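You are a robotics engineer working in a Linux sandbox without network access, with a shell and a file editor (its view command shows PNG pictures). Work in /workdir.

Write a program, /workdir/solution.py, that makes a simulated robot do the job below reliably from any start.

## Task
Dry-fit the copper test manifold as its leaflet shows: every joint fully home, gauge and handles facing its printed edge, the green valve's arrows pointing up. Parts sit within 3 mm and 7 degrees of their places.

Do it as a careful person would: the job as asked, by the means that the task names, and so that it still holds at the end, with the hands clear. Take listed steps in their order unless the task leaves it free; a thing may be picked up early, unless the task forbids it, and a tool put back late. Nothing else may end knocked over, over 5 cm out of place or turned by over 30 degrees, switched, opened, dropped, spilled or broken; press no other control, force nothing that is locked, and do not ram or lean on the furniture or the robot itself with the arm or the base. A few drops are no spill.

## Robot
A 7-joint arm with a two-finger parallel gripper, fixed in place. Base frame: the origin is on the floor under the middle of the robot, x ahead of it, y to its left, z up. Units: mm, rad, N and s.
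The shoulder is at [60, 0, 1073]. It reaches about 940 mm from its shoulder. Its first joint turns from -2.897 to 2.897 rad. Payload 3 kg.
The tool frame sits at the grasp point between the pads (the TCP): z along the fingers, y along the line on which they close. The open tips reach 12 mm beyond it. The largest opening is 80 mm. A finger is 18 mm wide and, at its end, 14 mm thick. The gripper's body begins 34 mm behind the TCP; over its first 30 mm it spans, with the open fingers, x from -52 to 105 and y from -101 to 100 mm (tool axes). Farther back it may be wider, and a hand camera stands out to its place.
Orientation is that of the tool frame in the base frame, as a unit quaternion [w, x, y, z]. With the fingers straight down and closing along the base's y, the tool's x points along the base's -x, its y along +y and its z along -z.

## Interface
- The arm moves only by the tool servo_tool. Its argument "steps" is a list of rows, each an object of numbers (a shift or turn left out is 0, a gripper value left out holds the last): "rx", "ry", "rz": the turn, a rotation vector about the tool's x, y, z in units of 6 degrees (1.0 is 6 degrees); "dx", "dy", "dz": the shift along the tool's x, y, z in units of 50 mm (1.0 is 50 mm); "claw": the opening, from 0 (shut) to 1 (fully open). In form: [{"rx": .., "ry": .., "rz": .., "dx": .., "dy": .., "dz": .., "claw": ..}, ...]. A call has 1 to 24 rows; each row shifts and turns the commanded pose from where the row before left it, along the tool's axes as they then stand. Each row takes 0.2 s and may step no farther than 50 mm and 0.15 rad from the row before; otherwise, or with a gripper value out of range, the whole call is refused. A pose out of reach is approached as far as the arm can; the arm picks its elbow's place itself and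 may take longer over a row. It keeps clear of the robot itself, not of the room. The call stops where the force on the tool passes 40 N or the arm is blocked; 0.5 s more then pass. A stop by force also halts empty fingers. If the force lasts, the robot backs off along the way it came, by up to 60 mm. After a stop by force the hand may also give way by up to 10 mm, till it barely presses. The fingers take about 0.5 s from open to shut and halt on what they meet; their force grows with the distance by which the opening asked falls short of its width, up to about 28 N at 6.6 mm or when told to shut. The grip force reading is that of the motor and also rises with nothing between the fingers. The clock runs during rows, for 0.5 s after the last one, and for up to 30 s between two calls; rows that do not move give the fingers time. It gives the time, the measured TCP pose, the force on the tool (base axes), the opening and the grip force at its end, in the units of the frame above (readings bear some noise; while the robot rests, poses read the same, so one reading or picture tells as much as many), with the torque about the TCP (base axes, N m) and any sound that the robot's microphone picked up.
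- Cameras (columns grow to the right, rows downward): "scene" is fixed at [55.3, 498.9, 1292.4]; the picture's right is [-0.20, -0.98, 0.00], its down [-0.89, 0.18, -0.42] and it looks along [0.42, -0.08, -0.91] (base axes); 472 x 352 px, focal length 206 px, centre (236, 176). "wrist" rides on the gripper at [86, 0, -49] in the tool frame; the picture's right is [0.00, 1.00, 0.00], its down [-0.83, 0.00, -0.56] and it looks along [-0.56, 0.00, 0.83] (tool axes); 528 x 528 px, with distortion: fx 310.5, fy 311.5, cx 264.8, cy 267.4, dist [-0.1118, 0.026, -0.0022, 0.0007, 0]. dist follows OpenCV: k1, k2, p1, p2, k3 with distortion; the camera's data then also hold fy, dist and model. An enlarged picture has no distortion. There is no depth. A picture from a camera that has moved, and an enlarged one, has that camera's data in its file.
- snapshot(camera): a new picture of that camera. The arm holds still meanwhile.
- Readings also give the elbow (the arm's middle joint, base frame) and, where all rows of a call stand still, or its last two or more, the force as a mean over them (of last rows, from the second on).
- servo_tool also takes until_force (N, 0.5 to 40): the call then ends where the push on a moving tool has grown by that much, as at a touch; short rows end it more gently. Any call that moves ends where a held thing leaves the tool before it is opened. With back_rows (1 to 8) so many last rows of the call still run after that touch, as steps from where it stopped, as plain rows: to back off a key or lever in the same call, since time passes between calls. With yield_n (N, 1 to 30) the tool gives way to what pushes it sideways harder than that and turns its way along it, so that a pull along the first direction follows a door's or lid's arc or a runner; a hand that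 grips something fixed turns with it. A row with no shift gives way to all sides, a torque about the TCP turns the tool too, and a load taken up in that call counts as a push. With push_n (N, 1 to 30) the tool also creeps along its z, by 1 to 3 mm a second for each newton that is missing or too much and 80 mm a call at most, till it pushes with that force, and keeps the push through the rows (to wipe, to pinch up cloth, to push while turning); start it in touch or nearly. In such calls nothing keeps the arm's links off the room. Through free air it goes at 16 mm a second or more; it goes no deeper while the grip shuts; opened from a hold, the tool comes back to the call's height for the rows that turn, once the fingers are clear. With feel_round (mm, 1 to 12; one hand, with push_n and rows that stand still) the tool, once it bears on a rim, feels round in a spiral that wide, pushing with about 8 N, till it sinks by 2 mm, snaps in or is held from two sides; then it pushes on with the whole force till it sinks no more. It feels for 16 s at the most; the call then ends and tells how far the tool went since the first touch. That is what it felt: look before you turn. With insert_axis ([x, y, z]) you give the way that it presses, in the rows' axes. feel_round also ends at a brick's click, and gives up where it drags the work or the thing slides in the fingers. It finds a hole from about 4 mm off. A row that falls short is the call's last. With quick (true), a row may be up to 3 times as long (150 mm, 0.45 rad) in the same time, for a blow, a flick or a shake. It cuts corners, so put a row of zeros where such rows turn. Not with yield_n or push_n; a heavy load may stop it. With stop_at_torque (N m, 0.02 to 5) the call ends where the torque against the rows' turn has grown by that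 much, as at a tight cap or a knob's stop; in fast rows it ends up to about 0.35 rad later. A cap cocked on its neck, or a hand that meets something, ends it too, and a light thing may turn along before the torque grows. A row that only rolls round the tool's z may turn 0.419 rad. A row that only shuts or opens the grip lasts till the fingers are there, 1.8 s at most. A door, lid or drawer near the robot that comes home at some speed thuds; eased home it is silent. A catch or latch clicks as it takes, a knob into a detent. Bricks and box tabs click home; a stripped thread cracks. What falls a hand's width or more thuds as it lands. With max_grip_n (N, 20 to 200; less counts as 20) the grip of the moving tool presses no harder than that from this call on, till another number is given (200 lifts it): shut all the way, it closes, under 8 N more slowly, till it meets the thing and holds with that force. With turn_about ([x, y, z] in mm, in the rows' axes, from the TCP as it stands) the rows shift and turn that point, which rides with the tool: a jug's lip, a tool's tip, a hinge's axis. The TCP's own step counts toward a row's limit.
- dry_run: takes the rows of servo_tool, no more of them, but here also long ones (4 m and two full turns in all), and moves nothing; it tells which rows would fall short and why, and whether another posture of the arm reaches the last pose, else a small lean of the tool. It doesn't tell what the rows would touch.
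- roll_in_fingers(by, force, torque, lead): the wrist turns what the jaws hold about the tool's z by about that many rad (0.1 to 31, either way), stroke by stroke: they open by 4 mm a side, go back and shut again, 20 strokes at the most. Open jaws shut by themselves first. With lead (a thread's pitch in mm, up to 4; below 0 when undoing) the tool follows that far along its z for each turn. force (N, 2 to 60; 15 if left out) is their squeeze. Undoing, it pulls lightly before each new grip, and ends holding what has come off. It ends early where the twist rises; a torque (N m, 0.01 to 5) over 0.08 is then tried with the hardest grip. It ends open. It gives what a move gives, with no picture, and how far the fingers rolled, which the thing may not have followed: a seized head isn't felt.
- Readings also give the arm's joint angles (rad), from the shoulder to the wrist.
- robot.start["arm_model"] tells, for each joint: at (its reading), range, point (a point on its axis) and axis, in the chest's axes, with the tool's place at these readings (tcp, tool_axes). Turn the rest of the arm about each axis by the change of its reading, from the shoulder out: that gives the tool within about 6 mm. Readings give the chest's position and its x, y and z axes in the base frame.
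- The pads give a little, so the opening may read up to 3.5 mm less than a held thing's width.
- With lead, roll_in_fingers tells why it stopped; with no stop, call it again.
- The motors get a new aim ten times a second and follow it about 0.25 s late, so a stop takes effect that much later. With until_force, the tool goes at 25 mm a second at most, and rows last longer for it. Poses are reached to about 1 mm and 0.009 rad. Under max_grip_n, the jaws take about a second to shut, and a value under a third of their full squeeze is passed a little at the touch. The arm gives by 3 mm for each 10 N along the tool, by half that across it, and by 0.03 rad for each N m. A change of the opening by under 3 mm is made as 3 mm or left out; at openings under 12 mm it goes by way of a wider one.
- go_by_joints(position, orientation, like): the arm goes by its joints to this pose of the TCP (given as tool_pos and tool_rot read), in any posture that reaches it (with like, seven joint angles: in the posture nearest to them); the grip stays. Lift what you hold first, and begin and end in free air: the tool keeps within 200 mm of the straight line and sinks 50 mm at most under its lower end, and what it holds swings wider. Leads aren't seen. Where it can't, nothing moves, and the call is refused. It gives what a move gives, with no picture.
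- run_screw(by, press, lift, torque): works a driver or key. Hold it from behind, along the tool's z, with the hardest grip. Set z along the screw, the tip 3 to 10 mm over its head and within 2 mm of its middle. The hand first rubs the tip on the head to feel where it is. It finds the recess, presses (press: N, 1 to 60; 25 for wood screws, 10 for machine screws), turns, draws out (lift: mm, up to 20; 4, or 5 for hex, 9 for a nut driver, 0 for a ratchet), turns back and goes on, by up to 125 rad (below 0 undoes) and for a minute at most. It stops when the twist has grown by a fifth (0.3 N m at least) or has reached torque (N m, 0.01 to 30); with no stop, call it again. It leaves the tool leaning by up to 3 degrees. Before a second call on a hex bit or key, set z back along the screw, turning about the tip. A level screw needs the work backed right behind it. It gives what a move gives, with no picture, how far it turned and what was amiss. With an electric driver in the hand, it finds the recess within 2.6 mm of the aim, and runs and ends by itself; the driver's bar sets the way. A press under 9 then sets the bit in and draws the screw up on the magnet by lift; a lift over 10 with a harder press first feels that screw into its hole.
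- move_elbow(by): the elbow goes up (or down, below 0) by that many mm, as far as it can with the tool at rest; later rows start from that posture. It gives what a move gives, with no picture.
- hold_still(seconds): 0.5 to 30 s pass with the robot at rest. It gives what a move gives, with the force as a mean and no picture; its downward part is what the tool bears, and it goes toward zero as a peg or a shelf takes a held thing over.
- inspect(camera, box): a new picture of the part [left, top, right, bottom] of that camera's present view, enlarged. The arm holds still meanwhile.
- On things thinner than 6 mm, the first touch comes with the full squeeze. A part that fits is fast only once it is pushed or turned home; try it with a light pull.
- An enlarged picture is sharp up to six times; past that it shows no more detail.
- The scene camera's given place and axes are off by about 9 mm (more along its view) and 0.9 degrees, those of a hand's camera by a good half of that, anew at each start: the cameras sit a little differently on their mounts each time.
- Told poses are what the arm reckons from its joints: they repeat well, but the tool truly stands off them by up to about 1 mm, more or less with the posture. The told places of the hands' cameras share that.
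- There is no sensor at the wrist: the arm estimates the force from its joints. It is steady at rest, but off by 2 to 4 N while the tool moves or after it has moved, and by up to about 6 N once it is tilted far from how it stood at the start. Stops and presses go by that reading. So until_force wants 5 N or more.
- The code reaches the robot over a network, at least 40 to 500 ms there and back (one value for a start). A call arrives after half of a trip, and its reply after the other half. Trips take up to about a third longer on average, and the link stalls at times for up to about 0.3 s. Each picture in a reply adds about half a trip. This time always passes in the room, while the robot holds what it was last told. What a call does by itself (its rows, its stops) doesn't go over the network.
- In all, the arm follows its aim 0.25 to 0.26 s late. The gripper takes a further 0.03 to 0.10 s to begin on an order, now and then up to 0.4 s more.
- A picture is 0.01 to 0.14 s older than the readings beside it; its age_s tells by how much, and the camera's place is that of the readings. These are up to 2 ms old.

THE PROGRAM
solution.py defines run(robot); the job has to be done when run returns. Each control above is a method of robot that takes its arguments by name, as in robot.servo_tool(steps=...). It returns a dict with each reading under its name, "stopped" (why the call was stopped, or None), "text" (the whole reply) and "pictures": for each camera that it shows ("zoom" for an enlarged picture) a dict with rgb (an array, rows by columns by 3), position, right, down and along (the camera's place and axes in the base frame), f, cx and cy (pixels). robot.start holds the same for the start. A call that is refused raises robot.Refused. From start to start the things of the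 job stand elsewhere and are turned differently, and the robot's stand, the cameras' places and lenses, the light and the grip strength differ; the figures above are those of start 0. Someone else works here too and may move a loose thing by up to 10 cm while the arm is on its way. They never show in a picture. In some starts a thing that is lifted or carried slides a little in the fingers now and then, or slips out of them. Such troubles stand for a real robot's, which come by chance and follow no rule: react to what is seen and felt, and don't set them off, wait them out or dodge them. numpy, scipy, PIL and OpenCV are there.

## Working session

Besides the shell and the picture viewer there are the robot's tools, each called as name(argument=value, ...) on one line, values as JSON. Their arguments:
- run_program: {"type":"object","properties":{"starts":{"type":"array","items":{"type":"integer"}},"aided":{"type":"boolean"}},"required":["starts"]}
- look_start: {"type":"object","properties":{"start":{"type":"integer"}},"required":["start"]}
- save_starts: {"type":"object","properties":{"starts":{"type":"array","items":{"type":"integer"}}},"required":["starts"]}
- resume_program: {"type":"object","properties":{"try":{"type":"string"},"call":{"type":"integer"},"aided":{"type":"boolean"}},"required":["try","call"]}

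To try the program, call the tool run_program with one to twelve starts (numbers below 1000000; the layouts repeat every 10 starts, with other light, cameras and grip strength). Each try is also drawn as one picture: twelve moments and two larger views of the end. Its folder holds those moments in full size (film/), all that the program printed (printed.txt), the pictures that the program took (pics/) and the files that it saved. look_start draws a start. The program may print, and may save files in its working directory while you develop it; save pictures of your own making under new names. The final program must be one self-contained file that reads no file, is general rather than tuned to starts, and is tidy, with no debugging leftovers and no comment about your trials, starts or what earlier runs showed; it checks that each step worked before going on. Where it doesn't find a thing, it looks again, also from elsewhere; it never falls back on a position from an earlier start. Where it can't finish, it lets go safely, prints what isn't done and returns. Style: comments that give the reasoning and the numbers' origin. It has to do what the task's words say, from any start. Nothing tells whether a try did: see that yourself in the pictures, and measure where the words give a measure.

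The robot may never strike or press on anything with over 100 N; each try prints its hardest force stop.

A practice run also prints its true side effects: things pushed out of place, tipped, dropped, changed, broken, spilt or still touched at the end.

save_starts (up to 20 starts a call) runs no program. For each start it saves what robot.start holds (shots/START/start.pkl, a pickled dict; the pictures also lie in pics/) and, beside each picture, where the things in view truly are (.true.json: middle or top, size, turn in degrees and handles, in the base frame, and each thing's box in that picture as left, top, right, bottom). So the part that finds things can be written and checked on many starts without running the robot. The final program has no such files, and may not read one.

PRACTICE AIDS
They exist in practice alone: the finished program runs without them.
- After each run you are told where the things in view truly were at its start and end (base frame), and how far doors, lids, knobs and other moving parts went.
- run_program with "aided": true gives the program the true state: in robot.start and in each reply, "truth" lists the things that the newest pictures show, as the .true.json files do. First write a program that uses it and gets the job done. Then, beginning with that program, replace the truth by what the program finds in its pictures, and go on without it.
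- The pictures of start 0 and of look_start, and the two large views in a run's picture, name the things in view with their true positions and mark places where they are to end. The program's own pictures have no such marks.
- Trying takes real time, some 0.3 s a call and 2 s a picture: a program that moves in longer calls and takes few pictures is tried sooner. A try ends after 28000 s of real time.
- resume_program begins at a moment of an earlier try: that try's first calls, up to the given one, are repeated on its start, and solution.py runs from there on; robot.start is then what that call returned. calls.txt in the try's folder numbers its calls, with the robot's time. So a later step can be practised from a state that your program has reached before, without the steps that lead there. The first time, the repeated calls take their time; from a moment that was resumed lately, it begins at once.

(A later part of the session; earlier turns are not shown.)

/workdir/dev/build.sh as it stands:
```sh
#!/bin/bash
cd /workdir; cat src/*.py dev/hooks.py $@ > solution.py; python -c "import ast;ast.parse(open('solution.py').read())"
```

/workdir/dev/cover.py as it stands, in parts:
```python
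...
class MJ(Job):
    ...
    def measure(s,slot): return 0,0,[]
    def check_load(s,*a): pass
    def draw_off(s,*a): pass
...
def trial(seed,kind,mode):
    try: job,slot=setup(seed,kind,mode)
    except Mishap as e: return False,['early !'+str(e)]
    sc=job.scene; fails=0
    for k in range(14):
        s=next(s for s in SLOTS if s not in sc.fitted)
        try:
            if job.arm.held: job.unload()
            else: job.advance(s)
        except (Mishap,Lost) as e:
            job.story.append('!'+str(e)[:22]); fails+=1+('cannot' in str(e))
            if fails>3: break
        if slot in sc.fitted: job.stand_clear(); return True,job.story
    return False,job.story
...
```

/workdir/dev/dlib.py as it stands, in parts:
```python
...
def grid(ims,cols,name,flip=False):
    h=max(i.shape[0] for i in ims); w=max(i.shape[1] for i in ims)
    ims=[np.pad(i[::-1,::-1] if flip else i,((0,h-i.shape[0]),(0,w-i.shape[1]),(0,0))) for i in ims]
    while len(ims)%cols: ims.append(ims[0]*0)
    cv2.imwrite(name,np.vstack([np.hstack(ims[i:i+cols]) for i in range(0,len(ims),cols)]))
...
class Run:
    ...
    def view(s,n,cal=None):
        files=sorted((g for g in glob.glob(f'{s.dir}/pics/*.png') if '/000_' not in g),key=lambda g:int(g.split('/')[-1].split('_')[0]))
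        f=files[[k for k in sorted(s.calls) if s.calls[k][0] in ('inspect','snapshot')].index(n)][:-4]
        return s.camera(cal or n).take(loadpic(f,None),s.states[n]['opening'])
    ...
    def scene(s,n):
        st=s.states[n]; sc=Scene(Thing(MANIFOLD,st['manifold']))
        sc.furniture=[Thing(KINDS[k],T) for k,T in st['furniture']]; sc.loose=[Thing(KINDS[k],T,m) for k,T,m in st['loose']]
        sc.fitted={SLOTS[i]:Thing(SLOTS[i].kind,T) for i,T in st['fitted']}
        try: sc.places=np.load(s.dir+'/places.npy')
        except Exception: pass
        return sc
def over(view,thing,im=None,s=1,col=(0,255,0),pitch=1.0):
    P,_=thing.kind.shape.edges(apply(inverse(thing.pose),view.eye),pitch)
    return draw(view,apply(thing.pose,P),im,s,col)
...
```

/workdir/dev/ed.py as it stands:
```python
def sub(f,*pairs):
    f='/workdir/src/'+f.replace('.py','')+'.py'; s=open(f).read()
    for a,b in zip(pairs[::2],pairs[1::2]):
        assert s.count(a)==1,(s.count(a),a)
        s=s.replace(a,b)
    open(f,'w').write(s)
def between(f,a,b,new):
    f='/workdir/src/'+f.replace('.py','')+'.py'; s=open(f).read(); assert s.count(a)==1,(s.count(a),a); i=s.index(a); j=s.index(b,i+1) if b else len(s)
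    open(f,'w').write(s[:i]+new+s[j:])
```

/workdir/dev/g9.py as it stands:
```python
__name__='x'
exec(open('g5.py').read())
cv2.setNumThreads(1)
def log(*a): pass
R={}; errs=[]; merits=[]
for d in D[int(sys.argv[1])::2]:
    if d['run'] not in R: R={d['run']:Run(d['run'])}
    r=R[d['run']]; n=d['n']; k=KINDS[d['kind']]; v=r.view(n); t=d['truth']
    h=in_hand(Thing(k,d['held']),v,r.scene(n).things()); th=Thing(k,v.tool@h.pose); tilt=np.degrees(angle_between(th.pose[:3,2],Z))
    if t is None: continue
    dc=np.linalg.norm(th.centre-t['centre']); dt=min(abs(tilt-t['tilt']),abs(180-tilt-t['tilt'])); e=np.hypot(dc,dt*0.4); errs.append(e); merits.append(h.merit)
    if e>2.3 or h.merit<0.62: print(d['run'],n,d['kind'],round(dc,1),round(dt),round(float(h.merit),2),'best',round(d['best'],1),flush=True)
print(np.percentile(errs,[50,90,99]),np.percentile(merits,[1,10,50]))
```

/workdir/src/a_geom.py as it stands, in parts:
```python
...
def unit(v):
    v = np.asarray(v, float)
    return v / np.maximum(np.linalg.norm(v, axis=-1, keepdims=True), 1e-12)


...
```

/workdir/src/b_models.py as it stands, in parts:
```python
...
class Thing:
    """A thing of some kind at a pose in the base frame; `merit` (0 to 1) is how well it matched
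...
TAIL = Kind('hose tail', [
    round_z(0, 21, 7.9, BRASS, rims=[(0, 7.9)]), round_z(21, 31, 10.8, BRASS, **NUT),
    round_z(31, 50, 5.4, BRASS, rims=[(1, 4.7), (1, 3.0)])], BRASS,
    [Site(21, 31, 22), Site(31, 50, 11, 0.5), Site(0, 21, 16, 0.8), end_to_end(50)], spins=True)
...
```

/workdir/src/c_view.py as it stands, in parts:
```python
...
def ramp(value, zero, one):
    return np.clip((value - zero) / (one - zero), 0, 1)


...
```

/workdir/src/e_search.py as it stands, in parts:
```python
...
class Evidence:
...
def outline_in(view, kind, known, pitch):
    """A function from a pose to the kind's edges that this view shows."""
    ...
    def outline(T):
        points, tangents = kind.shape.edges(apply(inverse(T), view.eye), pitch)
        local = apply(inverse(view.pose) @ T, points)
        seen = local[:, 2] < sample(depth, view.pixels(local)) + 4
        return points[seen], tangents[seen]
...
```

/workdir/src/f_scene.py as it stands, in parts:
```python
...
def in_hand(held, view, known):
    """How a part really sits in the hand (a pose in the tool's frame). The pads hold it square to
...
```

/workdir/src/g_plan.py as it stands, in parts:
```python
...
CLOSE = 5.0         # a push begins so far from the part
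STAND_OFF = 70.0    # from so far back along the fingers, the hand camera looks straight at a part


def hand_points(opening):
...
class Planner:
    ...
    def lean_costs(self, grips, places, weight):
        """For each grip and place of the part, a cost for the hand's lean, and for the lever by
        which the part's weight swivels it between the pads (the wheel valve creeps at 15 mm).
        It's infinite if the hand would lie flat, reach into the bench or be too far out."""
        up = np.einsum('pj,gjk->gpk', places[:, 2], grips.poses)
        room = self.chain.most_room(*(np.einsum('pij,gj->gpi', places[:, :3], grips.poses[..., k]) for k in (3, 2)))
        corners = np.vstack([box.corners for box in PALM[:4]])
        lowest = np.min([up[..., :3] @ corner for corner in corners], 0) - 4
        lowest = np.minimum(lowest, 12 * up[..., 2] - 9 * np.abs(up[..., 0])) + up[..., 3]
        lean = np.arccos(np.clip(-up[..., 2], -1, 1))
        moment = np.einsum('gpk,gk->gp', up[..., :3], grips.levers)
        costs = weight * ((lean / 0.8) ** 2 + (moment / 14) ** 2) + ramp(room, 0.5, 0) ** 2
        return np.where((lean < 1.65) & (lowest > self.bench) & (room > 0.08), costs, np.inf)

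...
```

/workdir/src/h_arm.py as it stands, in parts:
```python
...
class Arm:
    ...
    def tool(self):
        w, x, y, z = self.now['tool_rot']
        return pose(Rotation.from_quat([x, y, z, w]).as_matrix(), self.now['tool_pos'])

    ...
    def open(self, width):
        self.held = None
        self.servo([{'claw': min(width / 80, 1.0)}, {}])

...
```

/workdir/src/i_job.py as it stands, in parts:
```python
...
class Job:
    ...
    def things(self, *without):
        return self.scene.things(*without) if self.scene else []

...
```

View /workdir/view/a.png

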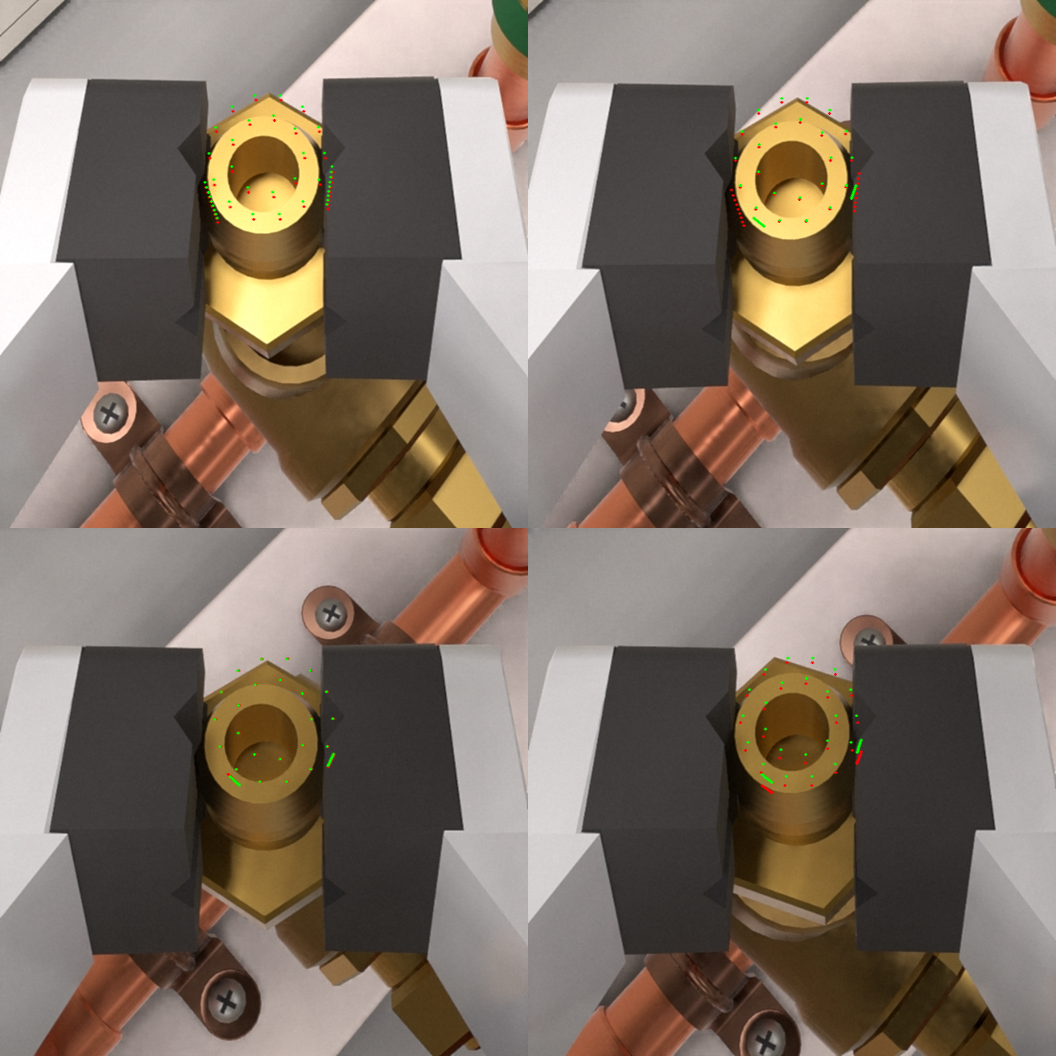

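```bash
cd /workdir/dev; export OMP_NUM_THREADS=1 OPENBLAS_NUM_THREADS=1; sed -n '/^def ramp/,/^$/p' ../src/a_geom.py; cat > e1.py <<'E'
from ed import *
sub('g_plan','''        which the part's weight swivels it between the pads (the wheel valve creeps at 15 mm).
        It's infinite if the hand would lie flat, reach into the bench or be too far out."""
''','''        which the part's weight swivels it between the pads (the wheel valve creeps at 15 mm), and
        for a camera right over it, which sees neither its tilt nor the joint below. It's infinite
        if the hand would lie flat, reach into the bench or be too far out."""
''','''        costs = weight * ((lean / 0.8) ** 2 + (moment / 14) ** 2) + ramp(room, 0.5, 0) ** 2
''','''        blind = ramp(up[..., :3] @ TO_CAMERA, 0.9, 0.99)
        costs = weight * ((lean / 0.8) ** 2 + (moment / 14) ** 2 + 3 * weight * blind) + ramp(room, 0.5, 0) ** 2
''','''looks straight at a part
''','''looks straight at a part
TO_CAMERA = unit(np.array([86.0, 0, -49]))      # from the TCP, in the tool's axes
''')
E
python e1.py; grep -n "expected" ../src/*.py; (python g9.py 0 > /tmp/a.txt & python g9.py 1 > /tmp/b.txt; wait); cat /tmp/a.txt /tmp/b.txt
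```

```text
../src/e_search.py:50:        expected = np.take_along_axis(self.fits, np.where(colour < 0, GREY, colour)[None], 0)
../src/e_search.py:51:        self.gain = (self.fits - np.maximum(expected, 0.35)) * self.clear
../src/f_scene.py:112:    expected = max(len(outline(tool @ held.pose)[0]), 1)
../src/f_scene.py:116:        options.append((found.merit * min(len(outline(found.pose)[0]) / expected, 1) - handicap, found))
572
013_start21 180 medium riser 2.5 0 0.92 best 1.9
028_start73 443 short riser 3.2 1 0.98 best 1.2
013_start23 415 short riser 2.4 0 0.96 best 2.1
015_start51 73 short riser 2.7 0 0.94 best 0.6
015_start53 439 hose tail 2.6 1 0.99 best 1.1
024_start67 584 wheel valve 0.9 6 0.67 best 2.7
[0.94 1.63 2.61] [0.72 0.84 0.95]
572
021_start60 60 silencer 3.1 2 0.77 best 2.8
024_start67 486 hose tail 2.1 5 0.68 best 0.9
028_start80 61 silencer 2.7 3 0.85 best 0.7
[1.02 1.7  2.43] [0.73 0.83 0.95]
```

```bash
cd /workdir/dev; export OMP_NUM_THREADS=1 OPENBLAS_NUM_THREADS=1; sed -n '/^def ramp/,/^$/p' ../src/*.py; cat > e1.py <<'E'
from ed import *
sub('f_scene','''    expected = max(len(outline(tool @ held.pose)[0]), 1)
''','''    expected = max(len(outline(tool @ held.pose)[0]) - 5, 1)     # a few points come and go with any shift
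''')
E
python e1.py; cat > h8.py <<'E'
from dlib import *
r=Run('035_start113')
for n in (447,449):
    v=r.view(n); st=r.states[n]; h=Thing(TAIL,st['held'][1]); print(len(outline_in(v,TAIL,[],1.5)(v.tool@h.pose)[0])); in_hand(h,v,r.scene(n).things())
E
python h8.py; (python g9.py 0 > /tmp/a.txt & python g9.py 1 > /tmp/b.txt; wait); cat /tmp/a.txt /tmp/b.txt
```

```text
def ramp(value, zero, one):
    return np.clip((value - zero) / (one - zero), 0, 1)

19
load [-0.03 -0.08  0.46] [-0.01 -0.09 -0.02] 0.93 0.93
19
load [ 0.7  -0.01 -0.3 ] [ 0.   -0.01  0.  ] 0.91 0.93
572
013_start21 180 medium riser 2.5 0 0.92 best 1.9
013_start23 415 short riser 2.4 0 0.96 best 2.1
015_start51 73 short riser 2.7 0 0.94 best 0.6
015_start53 439 hose tail 2.6 1 0.99 best 1.1
024_start67 584 wheel valve 1.1 6 0.69 best 2.7
[0.94 1.58 2.54] [0.73 0.84 0.95]
572
021_start60 60 silencer 3.1 2 0.77 best 2.8
024_start67 486 hose tail 14.1 16 0.78 best 0.9
028_start80 61 silencer 2.7 3 0.85 best 0.7
[1.02 1.69 2.46] [0.74 0.83 0.95]
```

```bash
cd /workdir/dev; export OMP_NUM_THREADS=1 OPENBLAS_NUM_THREADS=1; cat > e1.py <<'E'
from ed import *
sub('f_scene','''    expected = max(len(outline(tool @ held.pose)[0]) - 5, 1)     # a few points come and go with any shift
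''','''    expected = max(len(outline(tool @ held.pose)[0]), 1)
''','''        options.append((found.merit * min(len(outline(found.pose)[0]) / expected, 1) - handicap, found))
''','''        shown = min(len(outline(found.pose)[0]) / expected, 1) if handicap else 1
        options.append((found.merit * shown - handicap, found))
''')
E
python e1.py; python h8.py; (python g9.py 0 > /tmp/a.txt & python g9.py 1 > /tmp/b.txt; wait); cat /tmp/a.txt /tmp/b.txt; cat mkresume.py
```

```text
19
load [-0.03 -0.08  0.46] [-0.01 -0.09 -0.02] 0.93 0.93
19
load [-0.13 -0.04  0.1 ] [-0.   -0.08 -0.  ] 0.91 0.91
572
013_start21 180 medium riser 2.5 0 0.92 best 1.9
013_start23 415 short riser 2.4 0 0.96 best 2.1
015_start51 73 short riser 2.7 0 0.94 best 0.6
015_start53 439 hose tail 2.6 1 0.99 best 1.1
024_start67 584 wheel valve 1.1 6 0.69 best 2.7
[0.94 1.57 2.54] [0.72 0.84 0.95]
572
021_start60 60 silencer 3.1 2 0.77 best 2.8
024_start67 486 hose tail 14.1 16 0.78 best 0.9
028_start80 61 silencer 2.7 3 0.85 best 0.7
[1.02 1.69 2.46] [0.74 0.83 0.95]
# usage: mkresume.py RUN N : builds solution.py to go on after call N of that run
import sys,base64,os; sys.path.insert(0,'/workdir/dev')
from dlib import *
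r=Run(sys.argv[1]); n=int(sys.argv[2]); n=min(n,max(r.states)-1); st=r.states[n+1]
import glob; lens=json.load(open(sorted(glob.glob('/workdir/runs/*_'+sys.argv[1].split('_')[1]+'/pics/000_wrist.json'))[0]))
sc=r.scene(n+1); x,y=np.meshgrid(np.arange(-600,421,10),np.arange(100,260,10)); pl=np.vstack([sc.places,apply(sc.manifold.pose,np.dstack([x,y,0*x]).reshape(-1,3))])
blob=base64.b64encode(pickle.dumps((st,r.start,lens,pl.astype(np.float32)))).decode()
open('/tmp/resume.py','w').write(f'''
import base64 as _b
_st,_start,_lens,_pl=_pk.loads(_b.b64decode("{blob}"))
_K={{k.name:k for k in PARTS+(MANIFOLD,PIPE_BOARD,FITTINGS_BOARD,LEAFLET)}}
_run=run
class _R:
    def __init__(s,robot): s._r=robot; s.Refused=robot.Refused; _lens['rgb']=np.zeros((528,528,3),np.uint8); s.start=dict(_start,pictures=dict(wrist=_lens)); s.now=robot.start
    def __getattr__(s,n): return getattr(s._r,n)
def _bearings(job):
    arm=job.arm; arm.now=arm.robot._r.now; arm.camera.error=_st['error']; arm.camera.cast=_st['cast']; arm.camera.in_tool=_st['in_tool']
    sc=job.scene=Scene(Thing(MANIFOLD,_st['manifold'])); sc.places=_pl.astype(float); np.save('places.npy',sc.places)
    sc.furniture=[Thing(_K[k],T) for k,T in _st['furniture']]; sc.loose=[Thing(_K[k],T,m) for k,T,m in _st['loose']]
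    sc.fitted={{SLOTS[i]:Thing(SLOTS[i].kind,T) for i,T in _st['fitted']}}; sc.sound=set(sc.fitted)
    if _st['held']: arm.held=Thing(_K[_st['held'][0]],_st['held'][1])
    job.planner.bench, arm.ceiling = sc.bench, sc.bench + 340
Job.get_bearings=_bearings
def run(robot): _run(_R(robot))
''')
os.system('bash /workdir/dev/build.sh /tmp/resume.py')
```

```bash
cd /workdir/dev; export OMP_NUM_THREADS=1 OPENBLAS_NUM_THREADS=1; cat > h8.py <<'E'
__name__='x'
exec(open('g5.py').read())
d=[d for d in D if d['run']=='024_start67' and d['n']==486][0]; r=Run(d['run']); n=486; v=r.view(n); ims=[]
h0=Thing(TAIL,d['held'])
for i in range(4):
    h=in_hand(h0,v,r.scene(n).things()); im=over(v,Thing(TAIL,v.tool@h0.pose),None,1,(0,0,255),1.5); ims.append(over(v,Thing(TAIL,v.tool@h.pose),im,1,(0,255,0),1.5))
grid(ims[:2],2,'/workdir/view/a.png')
E
python h8.py; grep -n "^\[4[78][0-9] " ../runs/024_start67/log.txt | cut -c1-180
```

```text
572
load [0.76 0.21 0.28] [ 0.04  7.29 -0.  ] 0.6 0.68
load [0.76 0.21 0.28] [ 0.04  7.29 -0.  ] 0.6 0.68
load [0.76 0.21 0.28] [ 0.04  7.29 -0.  ] 0.6 0.68
load [0.76 0.21 0.28] [ 0.04  7.29 -0.  ] 0.6 0.68
225:[471 782s] examine short riser [-94. -31.  44.] ((short riser [-94. -31.  44.] 0.75 (((short 484 0.75)) 2.00 0.88) T:[-0.8  0.5  0.4] yaw - tilt 0/0))
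226:[471 808s] aside hose tail the hose tail over socket 2
227:[475 817s]    options (184.77 185.97) (0.81 0.74)
228:[475 817s] verify the hose tail over socket 2 [ 0.81 -2.6   0.17] [ 0.14 -1.23] 0.00 0.81 0.86 T:[0.1 0.1 0.5] yaw - tilt 2/1 T:[-3.  -0.8  0.7] yaw - tilt 2/0
229:[475 818s] move False 0.56 22.00 0 [-0. -0. 30.] lean (1 0)
230:[477 820s] pick [ 0.31 -0.35  0.03] 0.80 0.82 0.78 0.93 T:[-0.2  0.4  0.5] yaw - tilt 2/2
231:[481 823s] grip 20.50 22.00 [-0.68  0.01  0.11]
232:[486 829s] load [0.76 0.21 0.28] [ 0.04  7.29 -0.  ] 0.60 0.68
233:[486 829s]     T:[ 1.1  1.2 -0. ] yaw - tilt 2/7
234:[486 829s] MISHAP the hose tail has swivelled in the fingers, so its place is chosen anew
235:[486 829s] ===== the wheel valve over socket 2 1047.40
236:[488 832s] load [ 0.38  0.04 -0.35] [-0.06  0.41  0.01] 0.69 0.69
237:[488 832s]     T:[1.7 1.9 0.4] yaw - tilt 8/0
238:[489 834s]   reply stopped in row 3: the force on the tool passed its limit at 40 N (the readings are from after the stop); the commanded pose is now the measured one stops so 
240:[489 834s] MISHAP the arm was stopped on its way (stopped in row 3: the force on the tool passed its limit at 40 N (the readings are from after the stop); the commanded pose is
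241:[489 834s] ===== the wheel valve over socket 2 1052.30
```

View /workdir/view/a.png

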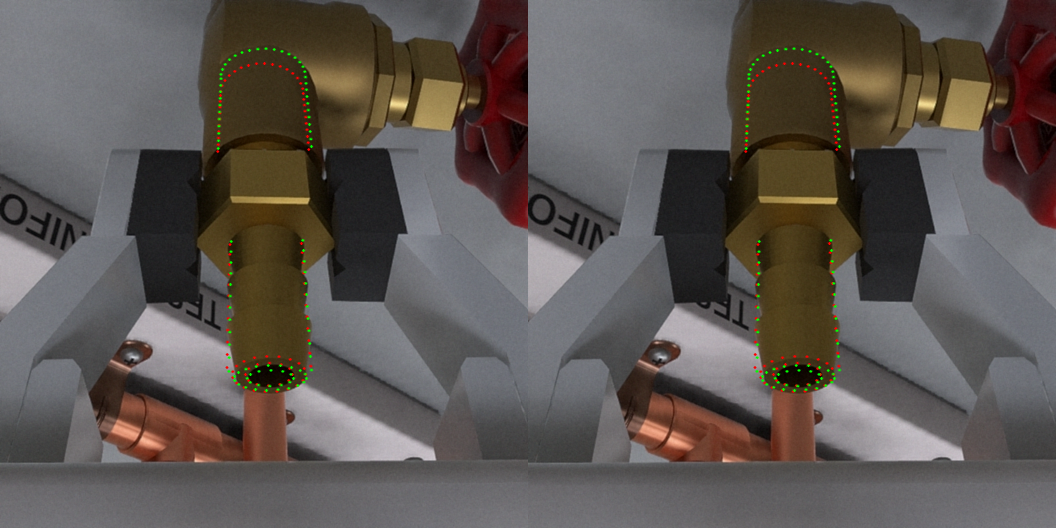

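```bash
cd /workdir/dev; export OMP_NUM_THREADS=1 OPENBLAS_NUM_THREADS=1; python mkresume.py 035_start115 618; sed -n '615,622p' ../runs/035_start115/calls.txt | cut -c1-150
```

```text
615 1115.7 s snapshot
616 1121.2 s servo_tool
617 1122.2 s servo_tool
618 1122.3 s snapshot
619 1125.3 s servo_tool
620 1127.2 s servo_tool
621 1128.1 s servo_tool
622 1128.2 s inspect
```

resume_program(try="035_start115", call=618, aided=true)

```text
start 115: the program ran to its end; ended at 1226 s after 58 calls; force stops 0; side effects: none; picture: runs/036_start115/film.png
truly, at the start (base frame, mm): blue ball cock middle [602.0, 275.0, 778.0], turned -134.0 degrees; short copper riser middle [388.0, 598.0, 755.0], turned 110.0 degrees; manifold gauge middle [720.0, 318.0, 770.0], turned 11.0 degrees; medium copper riser middle [274.0, 648.0, 785.0], turned -38.0 degrees; wheel valve middle [395.0, 295.0, 757.0], turned 106.0 degrees; medium copper riser middle [231.0, 682.0, 785.0], turned -38.0 degrees; check valve middle [484.0, 262.0, 759.0], turned 81.0 degrees; return bend middle [355.0, 472.0, 782.0], turned -55.0 degrees; long copper riser middle [188.0, 716.0, 821.0], turned -38.0 degrees; short copper riser middle [257.0, 334.0, 755.0], turned 136.0 degrees; blue ball cock middle [296.0, 261.0, 760.0], turned 27.0 degrees; short copper riser middle [298.0, 394.0, 755.0], turned -158.0 degrees; air silencer middle [550.0, 314.0, 774.0], turned -137.0 degrees; pipe board middle [172.0, 607.0, 747.0], turned -38.0 degrees; manifold leaflet middle [568.0, 665.0, 863.0], turned -47.0 degrees
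truly, at the end (base frame, mm): short copper riser middle [523.0, 339.0, 871.0], turned -16.0 degrees; blue ball cock middle [305.0, 545.0, 834.0], turned -46.0 degrees; short copper riser middle [311.0, 551.0, 797.0], turned 83.0 degrees; manifold gauge middle [311.0, 550.0, 918.0], turned -45.0 degrees; medium copper riser middle [364.0, 498.0, 810.0], turned -41.0 degrees; wheel valve middle [346.0, 481.0, 856.0], turned -45.0 degrees; hose tail middle [362.0, 496.0, 892.0], turned 169.0 degrees; medium copper riser middle [417.0, 445.0, 809.0], turned -94.0 degrees; check valve middle [417.0, 445.0, 858.0], turned -41.0 degrees; short copper riser middle [417.0, 445.0, 894.0], turned -130.0 degrees; return bend middle [444.0, 419.0, 934.0], turned 135.0 degrees; long copper riser middle [470.0, 392.0, 845.0], turned -61.0 degrees; short copper riser middle [311.0, 551.0, 871.0], turned 79.0 degrees; blue ball cock middle [517.0, 333.0, 834.0], turned -45.0 degrees; short copper riser middle [523.0, 339.0, 797.0], turned -141.0 degrees; air silencer middle [522.0, 339.0, 903.0], turned -165.0 degrees
The manifold is dry-fitted and checked.
fitted 16 calls 58 real 503 cpu 13
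```

```bash
cd /workdir; bash dev/build.sh; cut -c1-200 runs/036_start115/log.txt | head -40
```

```text
[0 447s] ===== the return bend over socket 3 and 4 1122.30
[5 452s] examine return bend [-117. -152.   10.] ((return bend [-117. -152.   10.] 0.78 (((retur 2299 0.77) (retur -1176 0.18)) 2.00 0.80) T:[-1.4 -0.2 -0.8] yaw -179.9 tilt 93/93))
[5 456s] move True 6.99 20.00 0 [  3. -38.  11.] lean (48 45)
[7 458s] pick [-0.74  0.2  -0.76] 0.70 0.87 0.95 0.83 T:[-0.6 -0.4 -0. ] yaw -180.0 tilt 93/93
[11 461s] grip 19.60 20.00 [ 0.76 -0.09  0.14]
[16 467s] load [ 0.78  0.23 -0.37] [ 0.18  0.51 -0.29] 0.92 0.92
[16 467s]     T:[-0.2  0.4 -0.7] yaw -179.4 tilt 1/0
[16 467s] joint [-1.35  0.54] 0.93 [-1.52 -0.8 ]
[16 467s] joint [-1.07 -0.28] 0.95 [74.1  -0.86]
[18 468s] load [ 0.36 -0.02 -0.25] [ 0.02  0.02 -0.01] 0.92 0.92
[18 468s]     T:[ 0.1  0.1 -0.7] yaw -179.9 tilt 1/0
[18 468s] joint [-0.53  0.49] 0.92 [-0.91 -0.26]
[18 468s] joint [-0.53  0.1 ] 0.95 [74.26 -0.21]
[21 472s] touch 0.57 (0.90 -1.10 0.50)
[25 475s] ===== the return bend over socket 3 and 4 1166.70
[29 478s]    options (1441.36 1443.44) (0.81 0.81)
[29 478s] verify the return bend over socket 3 and 4 [-0.96 -0.42  0.69] [ 0.1  -0.26] 0.00 0.81 0.95 T:[ 0.9 -0.2 -0.3] yaw -180.0 tilt 0/0 T:[-0.2  0.1  0.4] yaw 180.0 tilt 0/0
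[29 478s] ===== inspection 1171.70
[29 478s] ===== the ball cock over socket 1 1171.70
[33 481s]    options (489.34 486.87) (0.85 0.85)
[33 481s] verify the ball cock over socket 1 [ 0.15  0.2  -0.19] [ 0.12 -0.6 ] -0.88 0.85 0.90 T:[-0.1  0.   0. ] yaw -0.2 tilt 1/1 T:[-0.2 -0.1 -0.3] yaw -1.0 tilt 1/0
[33 481s] ===== the ball cock over socket 5 1180.70
[37 485s]    options (581.75 581.95) (0.85 0.85)
[37 485s] verify the ball cock over socket 5 [-0.25 -0.17  0.17] [-0.13 -0.83] -0.31 0.85 0.91 T:[ 0.2  0.  -0.3] yaw 0.3 tilt 1/1 T:[-0.5 -0.1 -0.3] yaw -0.0 tilt 1/0
[37 485s] ===== the wheel valve over socket 2 1188.50
[41 489s]    options (690.32 679.69) (0.70 0.70)
[41 489s] verify the wheel valve over socket 2 [ 0.07 -0.32  0.26] [-0.21 -2.6 ] -0.62 0.70 0.67 T:[-0.3  0.4 -0.4] yaw 0.6 tilt 2/3 T:[-1.6 -0.5 -1.3] yaw -0.0 tilt 2/0
[41 489s] ===== the hose tail over socket 2 1195.70
[45 492s]    options (140.05 180.10) (0.76 0.87)
[45 492s] verify the hose tail over socket 2 [ 0.53 -1.77  0.07] [-0.6  -2.75] 0.00 0.87 0.86 T:[-0.6 -0.1 -0.3] yaw - tilt 2/3 T:[-2.6 -2.4 -0.3] yaw - tilt 2/0
[45 492s] ===== the silencer over socket 5 1202.20
[49 495s]    options (601.45 652.18) (0.91 0.90)
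[49 495s] verify the silencer over socket 5 [-0.18 -1.2   0.08] [-0.15 -0.83] 0.00 0.90 0.92 T:[-0.5  0.5 -0.6] yaw - tilt 1/1 T:[-1.8 -0.5 -0.5] yaw - tilt 1/0
[49 495s] ===== the gauge over socket 1 1208.70
[53 499s]    options (935.26 886.71) (0.78 0.74)
[53 499s] verify the gauge over socket 1 [-0.04 -0.62  0.54] [ 0.37 -1.44] -0.84 0.78 0.83 T:[ 0.5 -0.1 -0.6] yaw 0.8 tilt 1/1 T:[-0.5 -1.4 -0.1] yaw -0.0 tilt 1/0
[53 499s] ===== the return bend over socket 3 and 4 1216.50
[57 503s]    options (1656.52 1650.71) (0.82 0.82)
[57 503s] verify the return bend over socket 3 and 4 [-0.22  0.67  0.28] [-0.57 -1.09] 0.00 0.82 0.96 T:[ 0.2 -0.4  0.1] yaw 179.5 tilt 0/1 T:[-0.2  0.1  0.4] yaw 180.0 tilt 0/0
```

```bash
cd /workdir/dev; export OMP_NUM_THREADS=1 OPENBLAS_NUM_THREADS=1; unset ALL; sed -i 's/for k in range(14):/for k in range(30):/' cover.py; (timeout 2400 python cover.py 100 112 hose:lie silencer:lie gauge:lie cock:lie wheel:lie > /tmp/a.txt 2>&1 &  timeout 2400 python cover.py 100 112 short:lie medium:lie long:lie check:lie check:upside bend:lie > /tmp/b.txt 2>&1; wait); cat /tmp/a.txt /tmp/b.txt
```

```text
Traceback (most recent call last):
  File "/workdir/dev/cover.py", line 93, in <module>
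    good,story=trial(seed,kind,mode); ok+=good; m=sum(isinstance(x,str) and x[0] in 'Fa' for x in story); moves+=m
               ~~~~~^^^^^^^^^^^^^^^^
  File "/workdir/dev/cover.py", line 82, in trial
    else: job.advance(s)
          ~~~~~~~~~~~^^^
  File "/workdir/src/i_job.py", line 631, in advance
    self.take_stock(slot)
    ~~~~~~~~~~~~~~~^^^^^^
  File "/workdir/src/i_job.py", line 625, in take_stock
    self.search_all()
    ~~~~~~~~~~~~~~~^^
  File "/workdir/src/i_job.py", line 125, in search_all
    scene.review(views, middle + 70 * Z, (360, 420, 200))
    ~~~~~~~~~~~~^^^^^^^^^^^^^^^^^^^^^^^^^^^^^^^^^^^^^^^^^
  File "/workdir/src/f_scene.py", line 326, in review
    sheets = [Evidence(view.resized(min(0.6, 0.7 / view.scale(middle))), self.things()) for view in views]
                       ^^^^^^^^^^^^
AttributeError: 'NoneType' object has no attribute 'resized'
Traceback (most recent call last):
  File "/workdir/dev/cover.py", line 93, in <module>
    good,story=trial(seed,kind,mode); ok+=good; m=sum(isinstance(x,str) and x[0] in 'Fa' for x in story); moves+=m
               ~~~~~^^^^^^^^^^^^^^^^
  File "/workdir/dev/cover.py", line 82, in trial
    else: job.advance(s)
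          ~~~~~~~~~~~^^^
  File "/workdir/src/i_job.py", line 631, in advance
    self.take_stock(slot)
    ~~~~~~~~~~~~~~~^^^^^^
  File "/workdir/src/i_job.py", line 621, in take_stock
    return self.measure(slot, 0.6)
           ~~~~~~~~~~~~^^^^^^^^^^^
TypeError: MJ.measure() takes 2 positional arguments but 3 were given
```

```bash
cd /workdir/dev; export OMP_NUM_THREADS=1 OPENBLAS_NUM_THREADS=1; unset ALL; sed -i 's/^    def check_load(s,\*a): pass/&\n    def take_stock(s,*a): pass/' cover.py; nohup nice timeout 3000 python cover.py 100 112 hose:lie silencer:lie gauge:lie cock:lie wheel:lie short:lie medium:lie long:lie check:lie check:upside bend:lie > /tmp/a.txt 2>&1 &
sleep 45; cat /tmp/a.txt; cd ..; bash dev/build.sh
```

```text
   102 True [-39, 89] 58 early ahose1.3/22/6-0 ahose1.5/22/0-0 Fhose3.7/22/45-45 6
```

run_program(starts=[120,121,124,126,127,129], aided=true)

```text
start 120: the program ran to its end; ended at 1214 s after 687 calls; force stops 0; side effects: none; picture: runs/037_start120/film.png
truly, at the start (base frame, mm): short copper riser middle [125.0, 733.0, 755.0], turned -75.0 degrees; blue ball cock middle [598.0, -49.0, 760.0], turned -141.0 degrees; short copper riser middle [140.0, 356.0, 755.0], turned 77.0 degrees; manifold gauge middle [782.0, 121.0, 770.0], turned 87.0 degrees; medium copper riser middle [293.0, 619.0, 785.0], turned -45.0 degrees; wheel valve middle [433.0, 175.0, 757.0], turned -76.0 degrees; hose tail middle [210.0, 758.0, 755.0], turned -104.0 degrees; medium copper riser middle [254.0, 658.0, 785.0], turned -45.0 degrees; check valve middle [541.0, 443.0, 759.0], turned -122.0 degrees; short copper riser middle [217.0, 445.0, 755.0], turned -137.0 degrees; return bend middle [233.0, 332.0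, 763.0], turned 113.0 degrees; long copper riser middle [215.0, 697.0, 821.0], turned -45.0 degrees; short copper riser middle [136.0, 425.0, 755.0], turned -162.0 degrees; blue ball cock middle [313.0, 229.0, 760.0], turned -171.0 degrees; short copper riser middle [157.0, 601.0, 773.0], turned 0.0 degrees; air silencer middle [535.0, 234.0, 741.0], turned 6.0 degrees
truly, at the end (base frame, mm): short copper riser middle [558.0, 304.0, 797.0], turned 73.0 degrees; blue ball cock middle [340.0, 510.0, 834.0], turned -44.0 degrees; short copper riser middle [557.0, 304.0, 871.0], turned -32.0 degrees; manifold gauge middle [345.0, 515.0, 918.0], turned -45.0 degrees; medium copper riser middle [399.0, 463.0, 810.0], turned -129.0 degrees; wheel valve middle [382.0, 445.0, 856.0], turned -44.0 degrees; hose tail middle [397.0, 461.0, 892.0], turned 46.0 degrees; medium copper riser middle [452.0, 410.0, 809.0], turned -20.0 degrees; check valve middle [452.0, 410.0, 858.0], turned -170.0 degrees; short copper riser middle [452.0, 410.0, 894.0], turned -143.0 degrees; return bend middle [479.0, 384.0, 934.0], turned -45.0 degrees; long copper riser middle [505.0, 357.0, 845.0], turned -125.0 degrees; short copper riser middle [346.0, 516.0, 871.0], turned 169.0 degrees; blue ball cock middle [551.0, 298.0, 834.0], turned -46.0 degrees; short copper riser middle [346.0, 516.0, 797.0], turned 130.0 degrees; air silencer middle [556.0, 304.0, 903.0], turned 39.0 degrees
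Set back: the short riser slipped out of the fingers.
Set back: the short riser has been moved.
Set back: the return bend slipped out of the fingers.
The manifold is dry-fitted and checked.
fitted 16 calls 687 real 954 cpu 164

start 121: the program did not end by itself; ended at 117 s after 55 calls; force stops 0; side effects: none; picture: runs/037_start121/film.png
truly, at the start (base frame, mm): short copper riser middle [66.0, 592.0, 738.0], turned -135.0 degrees; blue ball cock middle [267.0, 544.0, 779.0], turned 162.0 degrees; manifold gauge middle [473.0, 483.0, 770.0], turned 178.0 degrees; medium copper riser middle [152.0, 760.0, 785.0], turned -45.0 degrees; wheel valve middle [344.0, 342.0, 757.0], turned 163.0 degrees; medium copper riser middle [113.0, 799.0, 785.0], turned -45.0 degrees; check valve middle [649.0, 296.0, 777.0], turned 132.0 degrees; return bend middle [-56.0, 817.0, 763.0], turned 81.0 degrees; long copper riser middle [74.0, 838.0, 821.0], turned -45.0 degrees; blue ball cock middle [539.0, 137.0, 742.0], turned 39.0 degrees; short copper riser middle [36.0, 684.0, 773.0], turned 4.0 degrees; air silencer middle [535.0, 497.0, 755.0], turned 31.0 degrees; fittings board middle [528.0, 287.0, 747.0], turned -48.0 degrees
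truly, at the end (base frame, mm): short copper riser middle [66.0, 592.0, 738.0], turned -135.0 degrees; blue ball cock middle [267.0, 544.0, 779.0], turned 162.0 degrees; short copper riser middle [225.0, 615.0, 774.0], turned -116.0 degrees; manifold gauge middle [473.0, 483.0, 770.0], turned 178.0 degrees; medium copper riser middle [152.0, 760.0, 785.0], turned -45.0 degrees; wheel valve middle [344.0, 342.0, 757.0], turned 163.0 degrees; hose tail middle [78.0, 545.0, 755.0], turned -53.0 degrees; medium copper riser middle [113.0, 799.0, 785.0], turned -45.0 degrees; check valve middle [649.0, 296.0, 777.0], turned 132.0 degrees; short copper riser middle [238.0, 734.0, 755.0], turned 47.0 degrees; return bend middle [-56.0, 817.0, 763.0], turned 81.0 degrees; long copper riser middle [74.0, 838.0, 821.0], turned -45.0 degrees; short copper riser middle [257.0, 704.0, 755.0], turned 28.0 degrees; blue ball cock middle [539.0, 137.0, 742.0], turned 39.0 degrees; short copper riser middle [36.0, 684.0, 773.0], turned 4.0 degrees; air silencer middle [535.0, 497.0, 755.0], turned 31.0 degrees

start 124: the program ran to its end; ended at 1271 s after 605 calls; force stops 0; side effects: none; picture: runs/037_start124/film.png
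truly, at the start (base frame, mm): short copper riser middle [302.0, 476.0, 755.0], turned -7.0 degrees; blue ball cock middle [558.0, 29.0, 760.0], turned -57.0 degrees; manifold gauge middle [510.0, 99.0, 788.0], turned 86.0 degrees; wheel valve middle [670.0, 144.0, 748.0], turned -107.0 degrees; hose tail middle [279.0, 698.0, 755.0], turned 115.0 degrees; check valve middle [339.0, 335.0, 759.0], turned 99.0 degrees; return bend middle [194.0, 494.0, 763.0], turned 107.0 degrees; long copper riser middle [157.0, 785.0, 821.0], turned -38.0 degrees; short copper riser middle [288.0, 546.0, 774.0], turned 147.0 degrees; blue ball cock middle [391.0, 189.0, 760.0], turned 37.0 degrees; air silencer middle [583.0, 456.0, 755.0], turned 118.0 degrees; manifold leaflet middle [451.0, 744.0, 863.0], turned -50.0 degrees; fittings board middle [568.0, 222.0, 747.0], turned -41.0 degrees; pipe board middle [143.0, 677.0, 747.0], turned -38.0 degrees
truly, at the end (base frame, mm): short copper riser middle [276.0, 587.0, 797.0], turned 16.0 degrees; blue ball cock middle [481.0, 368.0, 834.0], turned -45.0 degrees; short copper riser middle [275.0, 586.0, 871.0], turned -177.0 degrees; manifold gauge middle [275.0, 586.0, 918.0], turned -45.0 degrees; medium copper riser middle [328.0, 533.0, 810.0], turned -164.0 degrees; wheel valve middle [311.0, 516.0, 856.0], turned 134.0 degrees; hose tail middle [327.0, 532.0, 892.0], turned -76.0 degrees; medium copper riser middle [382.0, 481.0, 809.0], turned -25.0 degrees; check valve middle [382.0, 481.0, 858.0], turned -145.0 degrees; short copper riser middle [487.0, 374.0, 871.0], turned -60.0 degrees; return bend middle [408.0, 454.0, 934.0], turned 135.0 degrees; long copper riser middle [435.0, 428.0, 845.0], turned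 -46.0 degrees; blue ball cock middle [269.0, 580.0, 834.0], turned -46.0 degrees; short copper riser middle [382.0, 481.0, 894.0], turned 68.0 degrees; air silencer middle [487.0, 374.0, 903.0], turned 57.0 degrees; fittings board middle [568.0, 222.0, 747.0], turned -41.0 degrees
The manifold is dry-fitted and checked.
fitted 16 calls 605 real 912 cpu 139

start 126: the program ran to its end; ended at 1966 s after 988 calls; force stops 0; side effects: none; picture: runs/037_start126/film.png
truly, at the start (base frame, mm): short copper riser middle [45.0, 468.0, 755.0], turned -4.0 degrees; blue ball cock middle [199.0, 365.0, 760.0], turned -72.0 degrees; short copper riser middle [93.0, 511.0, 755.0], turned -60.0 degrees; manifold gauge middle [604.0, 222.0, 788.0], turned 69.0 degrees; medium copper riser middle [231.0, 749.0, 785.0], turned -51.0 degrees; wheel valve middle [538.0, 59.0, 757.0], turned -14.0 degrees; hose tail middle [-12.0, 797.0, 755.0], turned -52.0 degrees; medium copper riser middle [196.0, 792.0, 785.0], turned -51.0 degrees; check valve middle [269.0, 273.0, 759.0], turned -120.0 degrees; short copper riser middle [280.0, 383.0, 755.0], turned 26.0 degrees; return bend middle [45.0, 568.0, 763.0], turned -163.0 degrees; long copper riser middle [162.0, 835.0, 821.0], turned -51.0 degrees; short copper riser middle [93.0, 665.0, 773.0], turned -176.0 degrees; blue ball cock middle [408.0, 284.0, 760.0], turned -23.0 degrees; short copper riser middle [114.0, 829.0, 773.0], turned 0.0 degrees; air silencer middle [320.0, 345.0, 755.0], turned -72.0 degrees
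truly, at the end (base frame, mm): short copper riser middle [239.0, 623.0, 871.0], turned -121.0 degrees; blue ball cock middle [446.0, 403.0, 834.0], turned -45.0 degrees; short copper riser middle [452.0, 410.0, 797.0], turned -77.0 degrees; manifold gauge middle [239.0, 623.0, 918.0], turned -44.0 degrees; medium copper riser middle [293.0, 569.0, 810.0], turned 174.0 degrees; wheel valve middle [276.0, 551.0, 856.0], turned -45.0 degrees; hose tail middle [291.0, 567.0, 892.0], turned 68.0 degrees; medium copper riser middle [346.0, 516.0, 809.0], turned -110.0 degrees; check valve middle [346.0, 516.0, 858.0], turned 46.0 degrees; short copper riser middle [240.0, 622.0, 797.0], turned -53.0 degrees; return bend middle [373.0, 490.0, 934.0], turned -45.0 degrees; long copper riser middle [400.0, 463.0, 845.0], turned 114.0 degrees; short copper riser middle [452.0, 410.0, 871.0], turned 53.0 degrees; blue ball cock middle [234.0, 629.0, 834.0], turned -137.0 degrees; short copper riser middle [346.0, 516.0, 894.0], turned -136.0 degrees; air silencer middle [451.0, 410.0, 903.0], turned 59.0 degrees
Set back: the short riser slipped out of the fingers.
Set back: the check valve slipped out of the fingers.
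Set back: the short riser slipped out of the fingers.
Set back: the long riser slipped out of the fingers.
Set back: the check valve slipped out of the fingers.
Set back: the ball cock over socket 1 stays out of place.
Set back: the ball cock over socket 1 stays out of place.
Set back: the ball cock over socket 1 stays out of place.
Set back: the ball cock over socket 1 stays out of place.
Set back: the ball cock over socket 1 stays out of place.
Set back: the ball cock over socket 1 stays out of place.
Set back: the ball cock over socket 1 stays out of place.
Set back: the ball cock over socket 1 stays out of place.
Set back: the ball cock over socket 1 stays out of place.
Set back: the ball cock over socket 1 stays out of place.
Set back: the ball cock over socket 1 stays out of place.
Set back: the ball cock over socket 1 stays out of place.
Set back: the ball cock over socket 1 stays out of place.
Set back: the ball cock over socket 1 stays out of place.
Set back: the ball cock over socket 1 stays out of place.
Set back: the ball cock over socket 1 stays out of place.
Set back: the ball cock over socket 1 stays out of place.
Set back: the ball cock over socket 1 stays out of place.
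Set back: the ball cock over socket 1 stays out of place.
Set back: the ball cock over socket 1 stays out of place.
Set back: the ball cock over socket 1 stays out of place.
Set back: the ball cock over socket 1 stays out of place.
Set back: the ball cock over socket 1 stays out of place.
Stopped, since the ball cock over socket 1 could not be fitted.
Not done: the ball cock over socket 1, the ball cock over socket 5, the wheel valve over socket 2, the hose tail over socket 2, the silencer over socket 5, the gauge over socket 1, the return bend over socket 3 and 4.
fitted 16 calls 988 real 1503 cpu 331

start 127: the program ran to its end; ended at 1527 s after 727 calls; force stops 0; side effects: none; picture: runs/037_start127/film.png
truly, at the start (base frame, mm): short copper riser middle [536.0, 628.0, 755.0], turned -76.0 degrees; blue ball cock middle [567.0, 28.0, 760.0], turned 8.0 degrees; short copper riser middle [435.0, 545.0, 755.0], turned 12.0 degrees; manifold gauge middle [506.0, -65.0, 788.0], turned 91.0 degrees; medium copper riser middle [695.0, 480.0, 785.0], turned -90.0 degrees; wheel valve middle [745.0, 55.0, 757.0], turned 13.0 degrees; hose tail middle [545.0, 426.0, 755.0], turned 143.0 degrees; medium copper riser middle [695.0, 535.0, 785.0], turned -90.0 degrees; check valve middle [721.0, 154.0, 759.0], turned -31.0 degrees; short copper riser middle [676.0, 324.0, 774.0], turned 38.0 degrees; return bend middle [447.0, 308.0, 763.0], turned 167.0 degrees; long copper riser middle [695.0, 590.0, 821.0], turned -90.0 degrees; short copper riser middle [628.0, 314.0, 774.0], turned 178.0 degrees; blue ball cock middle [428.0, 144.0, 760.0], turned 72.0 degrees; short copper riser middle [749.0, 547.0, 755.0], turned 165.0 degrees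; air silencer middle [513.0, -152.0, 773.0], turned 112.0 degrees
truly, at the end (base frame, mm): short copper riser middle [659.0, 70.0, 871.0], turned -56.0 degrees; blue ball cock middle [651.0, 370.0, 834.0], turned -90.0 degrees; short copper riser middle [659.0, 370.0, 871.0], turned 41.0 degrees; manifold gauge middle [658.0, 371.0, 918.0], turned -91.0 degrees; medium copper riser middle [659.0, 295.0, 810.0], turned -18.0 degrees; wheel valve middle [635.0, 294.0, 856.0], turned -88.0 degrees; hose tail middle [657.0, 295.0, 892.0], turned -86.0 degrees; medium copper riser middle [660.0, 220.0, 809.0], turned -48.0 degrees; check valve middle [660.0, 220.0, 858.0], turned -71.0 degrees; return bend middle [660.0, 183.0, 934.0], turned -90.0 degrees; long copper riser middle [660.0, 145.0, 845.0], turned -172.0 degrees; short copper riser middle [660.0, 370.0, 797.0], turned 121.0 degrees; blue ball cock middle [651.0, 70.0, 834.0], turned -91.0 degrees; short copper riser middle [660.0, 220.0, 894.0], turned 148.0 degrees; air silencer middle [659.0, 70.0, 903.0], turned 121.0 degrees; manifold leaflet middle [922.0, 122.0, 863.0], turned -97.0 degrees
Set back: the short riser has swivelled in the fingers, so its place is chosen anew.
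Set back: the short riser over socket 3 would not go home.
The manifold is dry-fitted and checked.
fitted 16 calls 727 real 1169 cpu 243

start 129: the program ran to its end; ended at 1281 s after 658 calls; force stops 0; side effects: none; picture: runs/037_start129/film.png
truly, at the start (base frame, mm): short copper riser middle [534.0, 316.0, 774.0], turned 162.0 degrees; blue ball cock middle [390.0, 45.0, 760.0], turned -158.0 degrees; short copper riser middle [403.0, 177.0, 755.0], turned -33.0 degrees; manifold gauge middle [602.0, -24.0, 789.0], turned 124.0 degrees; medium copper riser middle [577.0, 360.0, 785.0], turned -82.0 degrees; wheel valve middle [319.0, -121.0, 757.0], turned 157.0 degrees; hose tail middle [341.0, 358.0, 755.0], turned 13.0 degrees; medium copper riser middle [569.0, 414.0, 785.0], turned -82.0 degrees; check valve middle [469.0, -26.0, 759.0], turned -2.0 degrees; short copper riser middle [313.0, 401.0, 755.0], turned -2.0 degrees; return bend middle [471.0, 587.0, 763.0], turned 149.0 degrees; long copper riser middle [561.0, 469.0, 821.0], turned -82.0 degrees; short copper riser middle [527.0, 32.0, 774.0], turned 89.0 degrees; blue ball cock middle [478.0, -330.0, 760.0], turned 95.0 degrees; short copper riser middle [591.0, 551.0, 755.0], turned -118.0 degrees; air silencer middle [685.0, 73.0, 755.0], turned -89.0 degrees
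truly, at the end (base frame, mm): short copper riser middle [560.0, 270.0, 797.0], turned 149.0 degrees; blue ball cock middle [551.0, 270.0, 834.0], turned -90.0 degrees; short copper riser middle [559.0, 270.0, 871.0], turned -53.0 degrees; manifold gauge middle [559.0, 270.0, 918.0], turned -90.0 degrees; medium copper riser middle [559.0, 195.0, 810.0], turned 176.0 degrees; wheel valve middle [535.0, 195.0, 856.0], turned -91.0 degrees; hose tail middle [557.0, 195.0, 892.0], turned -70.0 degrees; medium copper riser middle [560.0, 120.0, 809.0], turned -130.0 degrees; check valve middle [560.0, 120.0, 858.0], turned 169.0 degrees; short copper riser middle [559.0, -30.0, 871.0], turned 173.0 degrees; return bend middle [560.0, 83.0, 934.0], turned -90.0 degrees; long copper riser middle [560.0, 45.0, 845.0], turned -123.0 degrees; short copper riser middle [560.0, -30.0, 797.0], turned -175.0 degrees; blue ball cock middle [550.0, -30.0, 834.0], turned -91.0 degrees; short copper riser middle [560.0, 120.0, 894.0], turned -46.0 degrees; air silencer middle [558.0, -30.0, 903.0], turned -79.0 degrees
Set back: the hose tail is not where it was seen.
The manifold is dry-fitted and checked.
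fitted 16 calls 658 real 941 cpu 150
```

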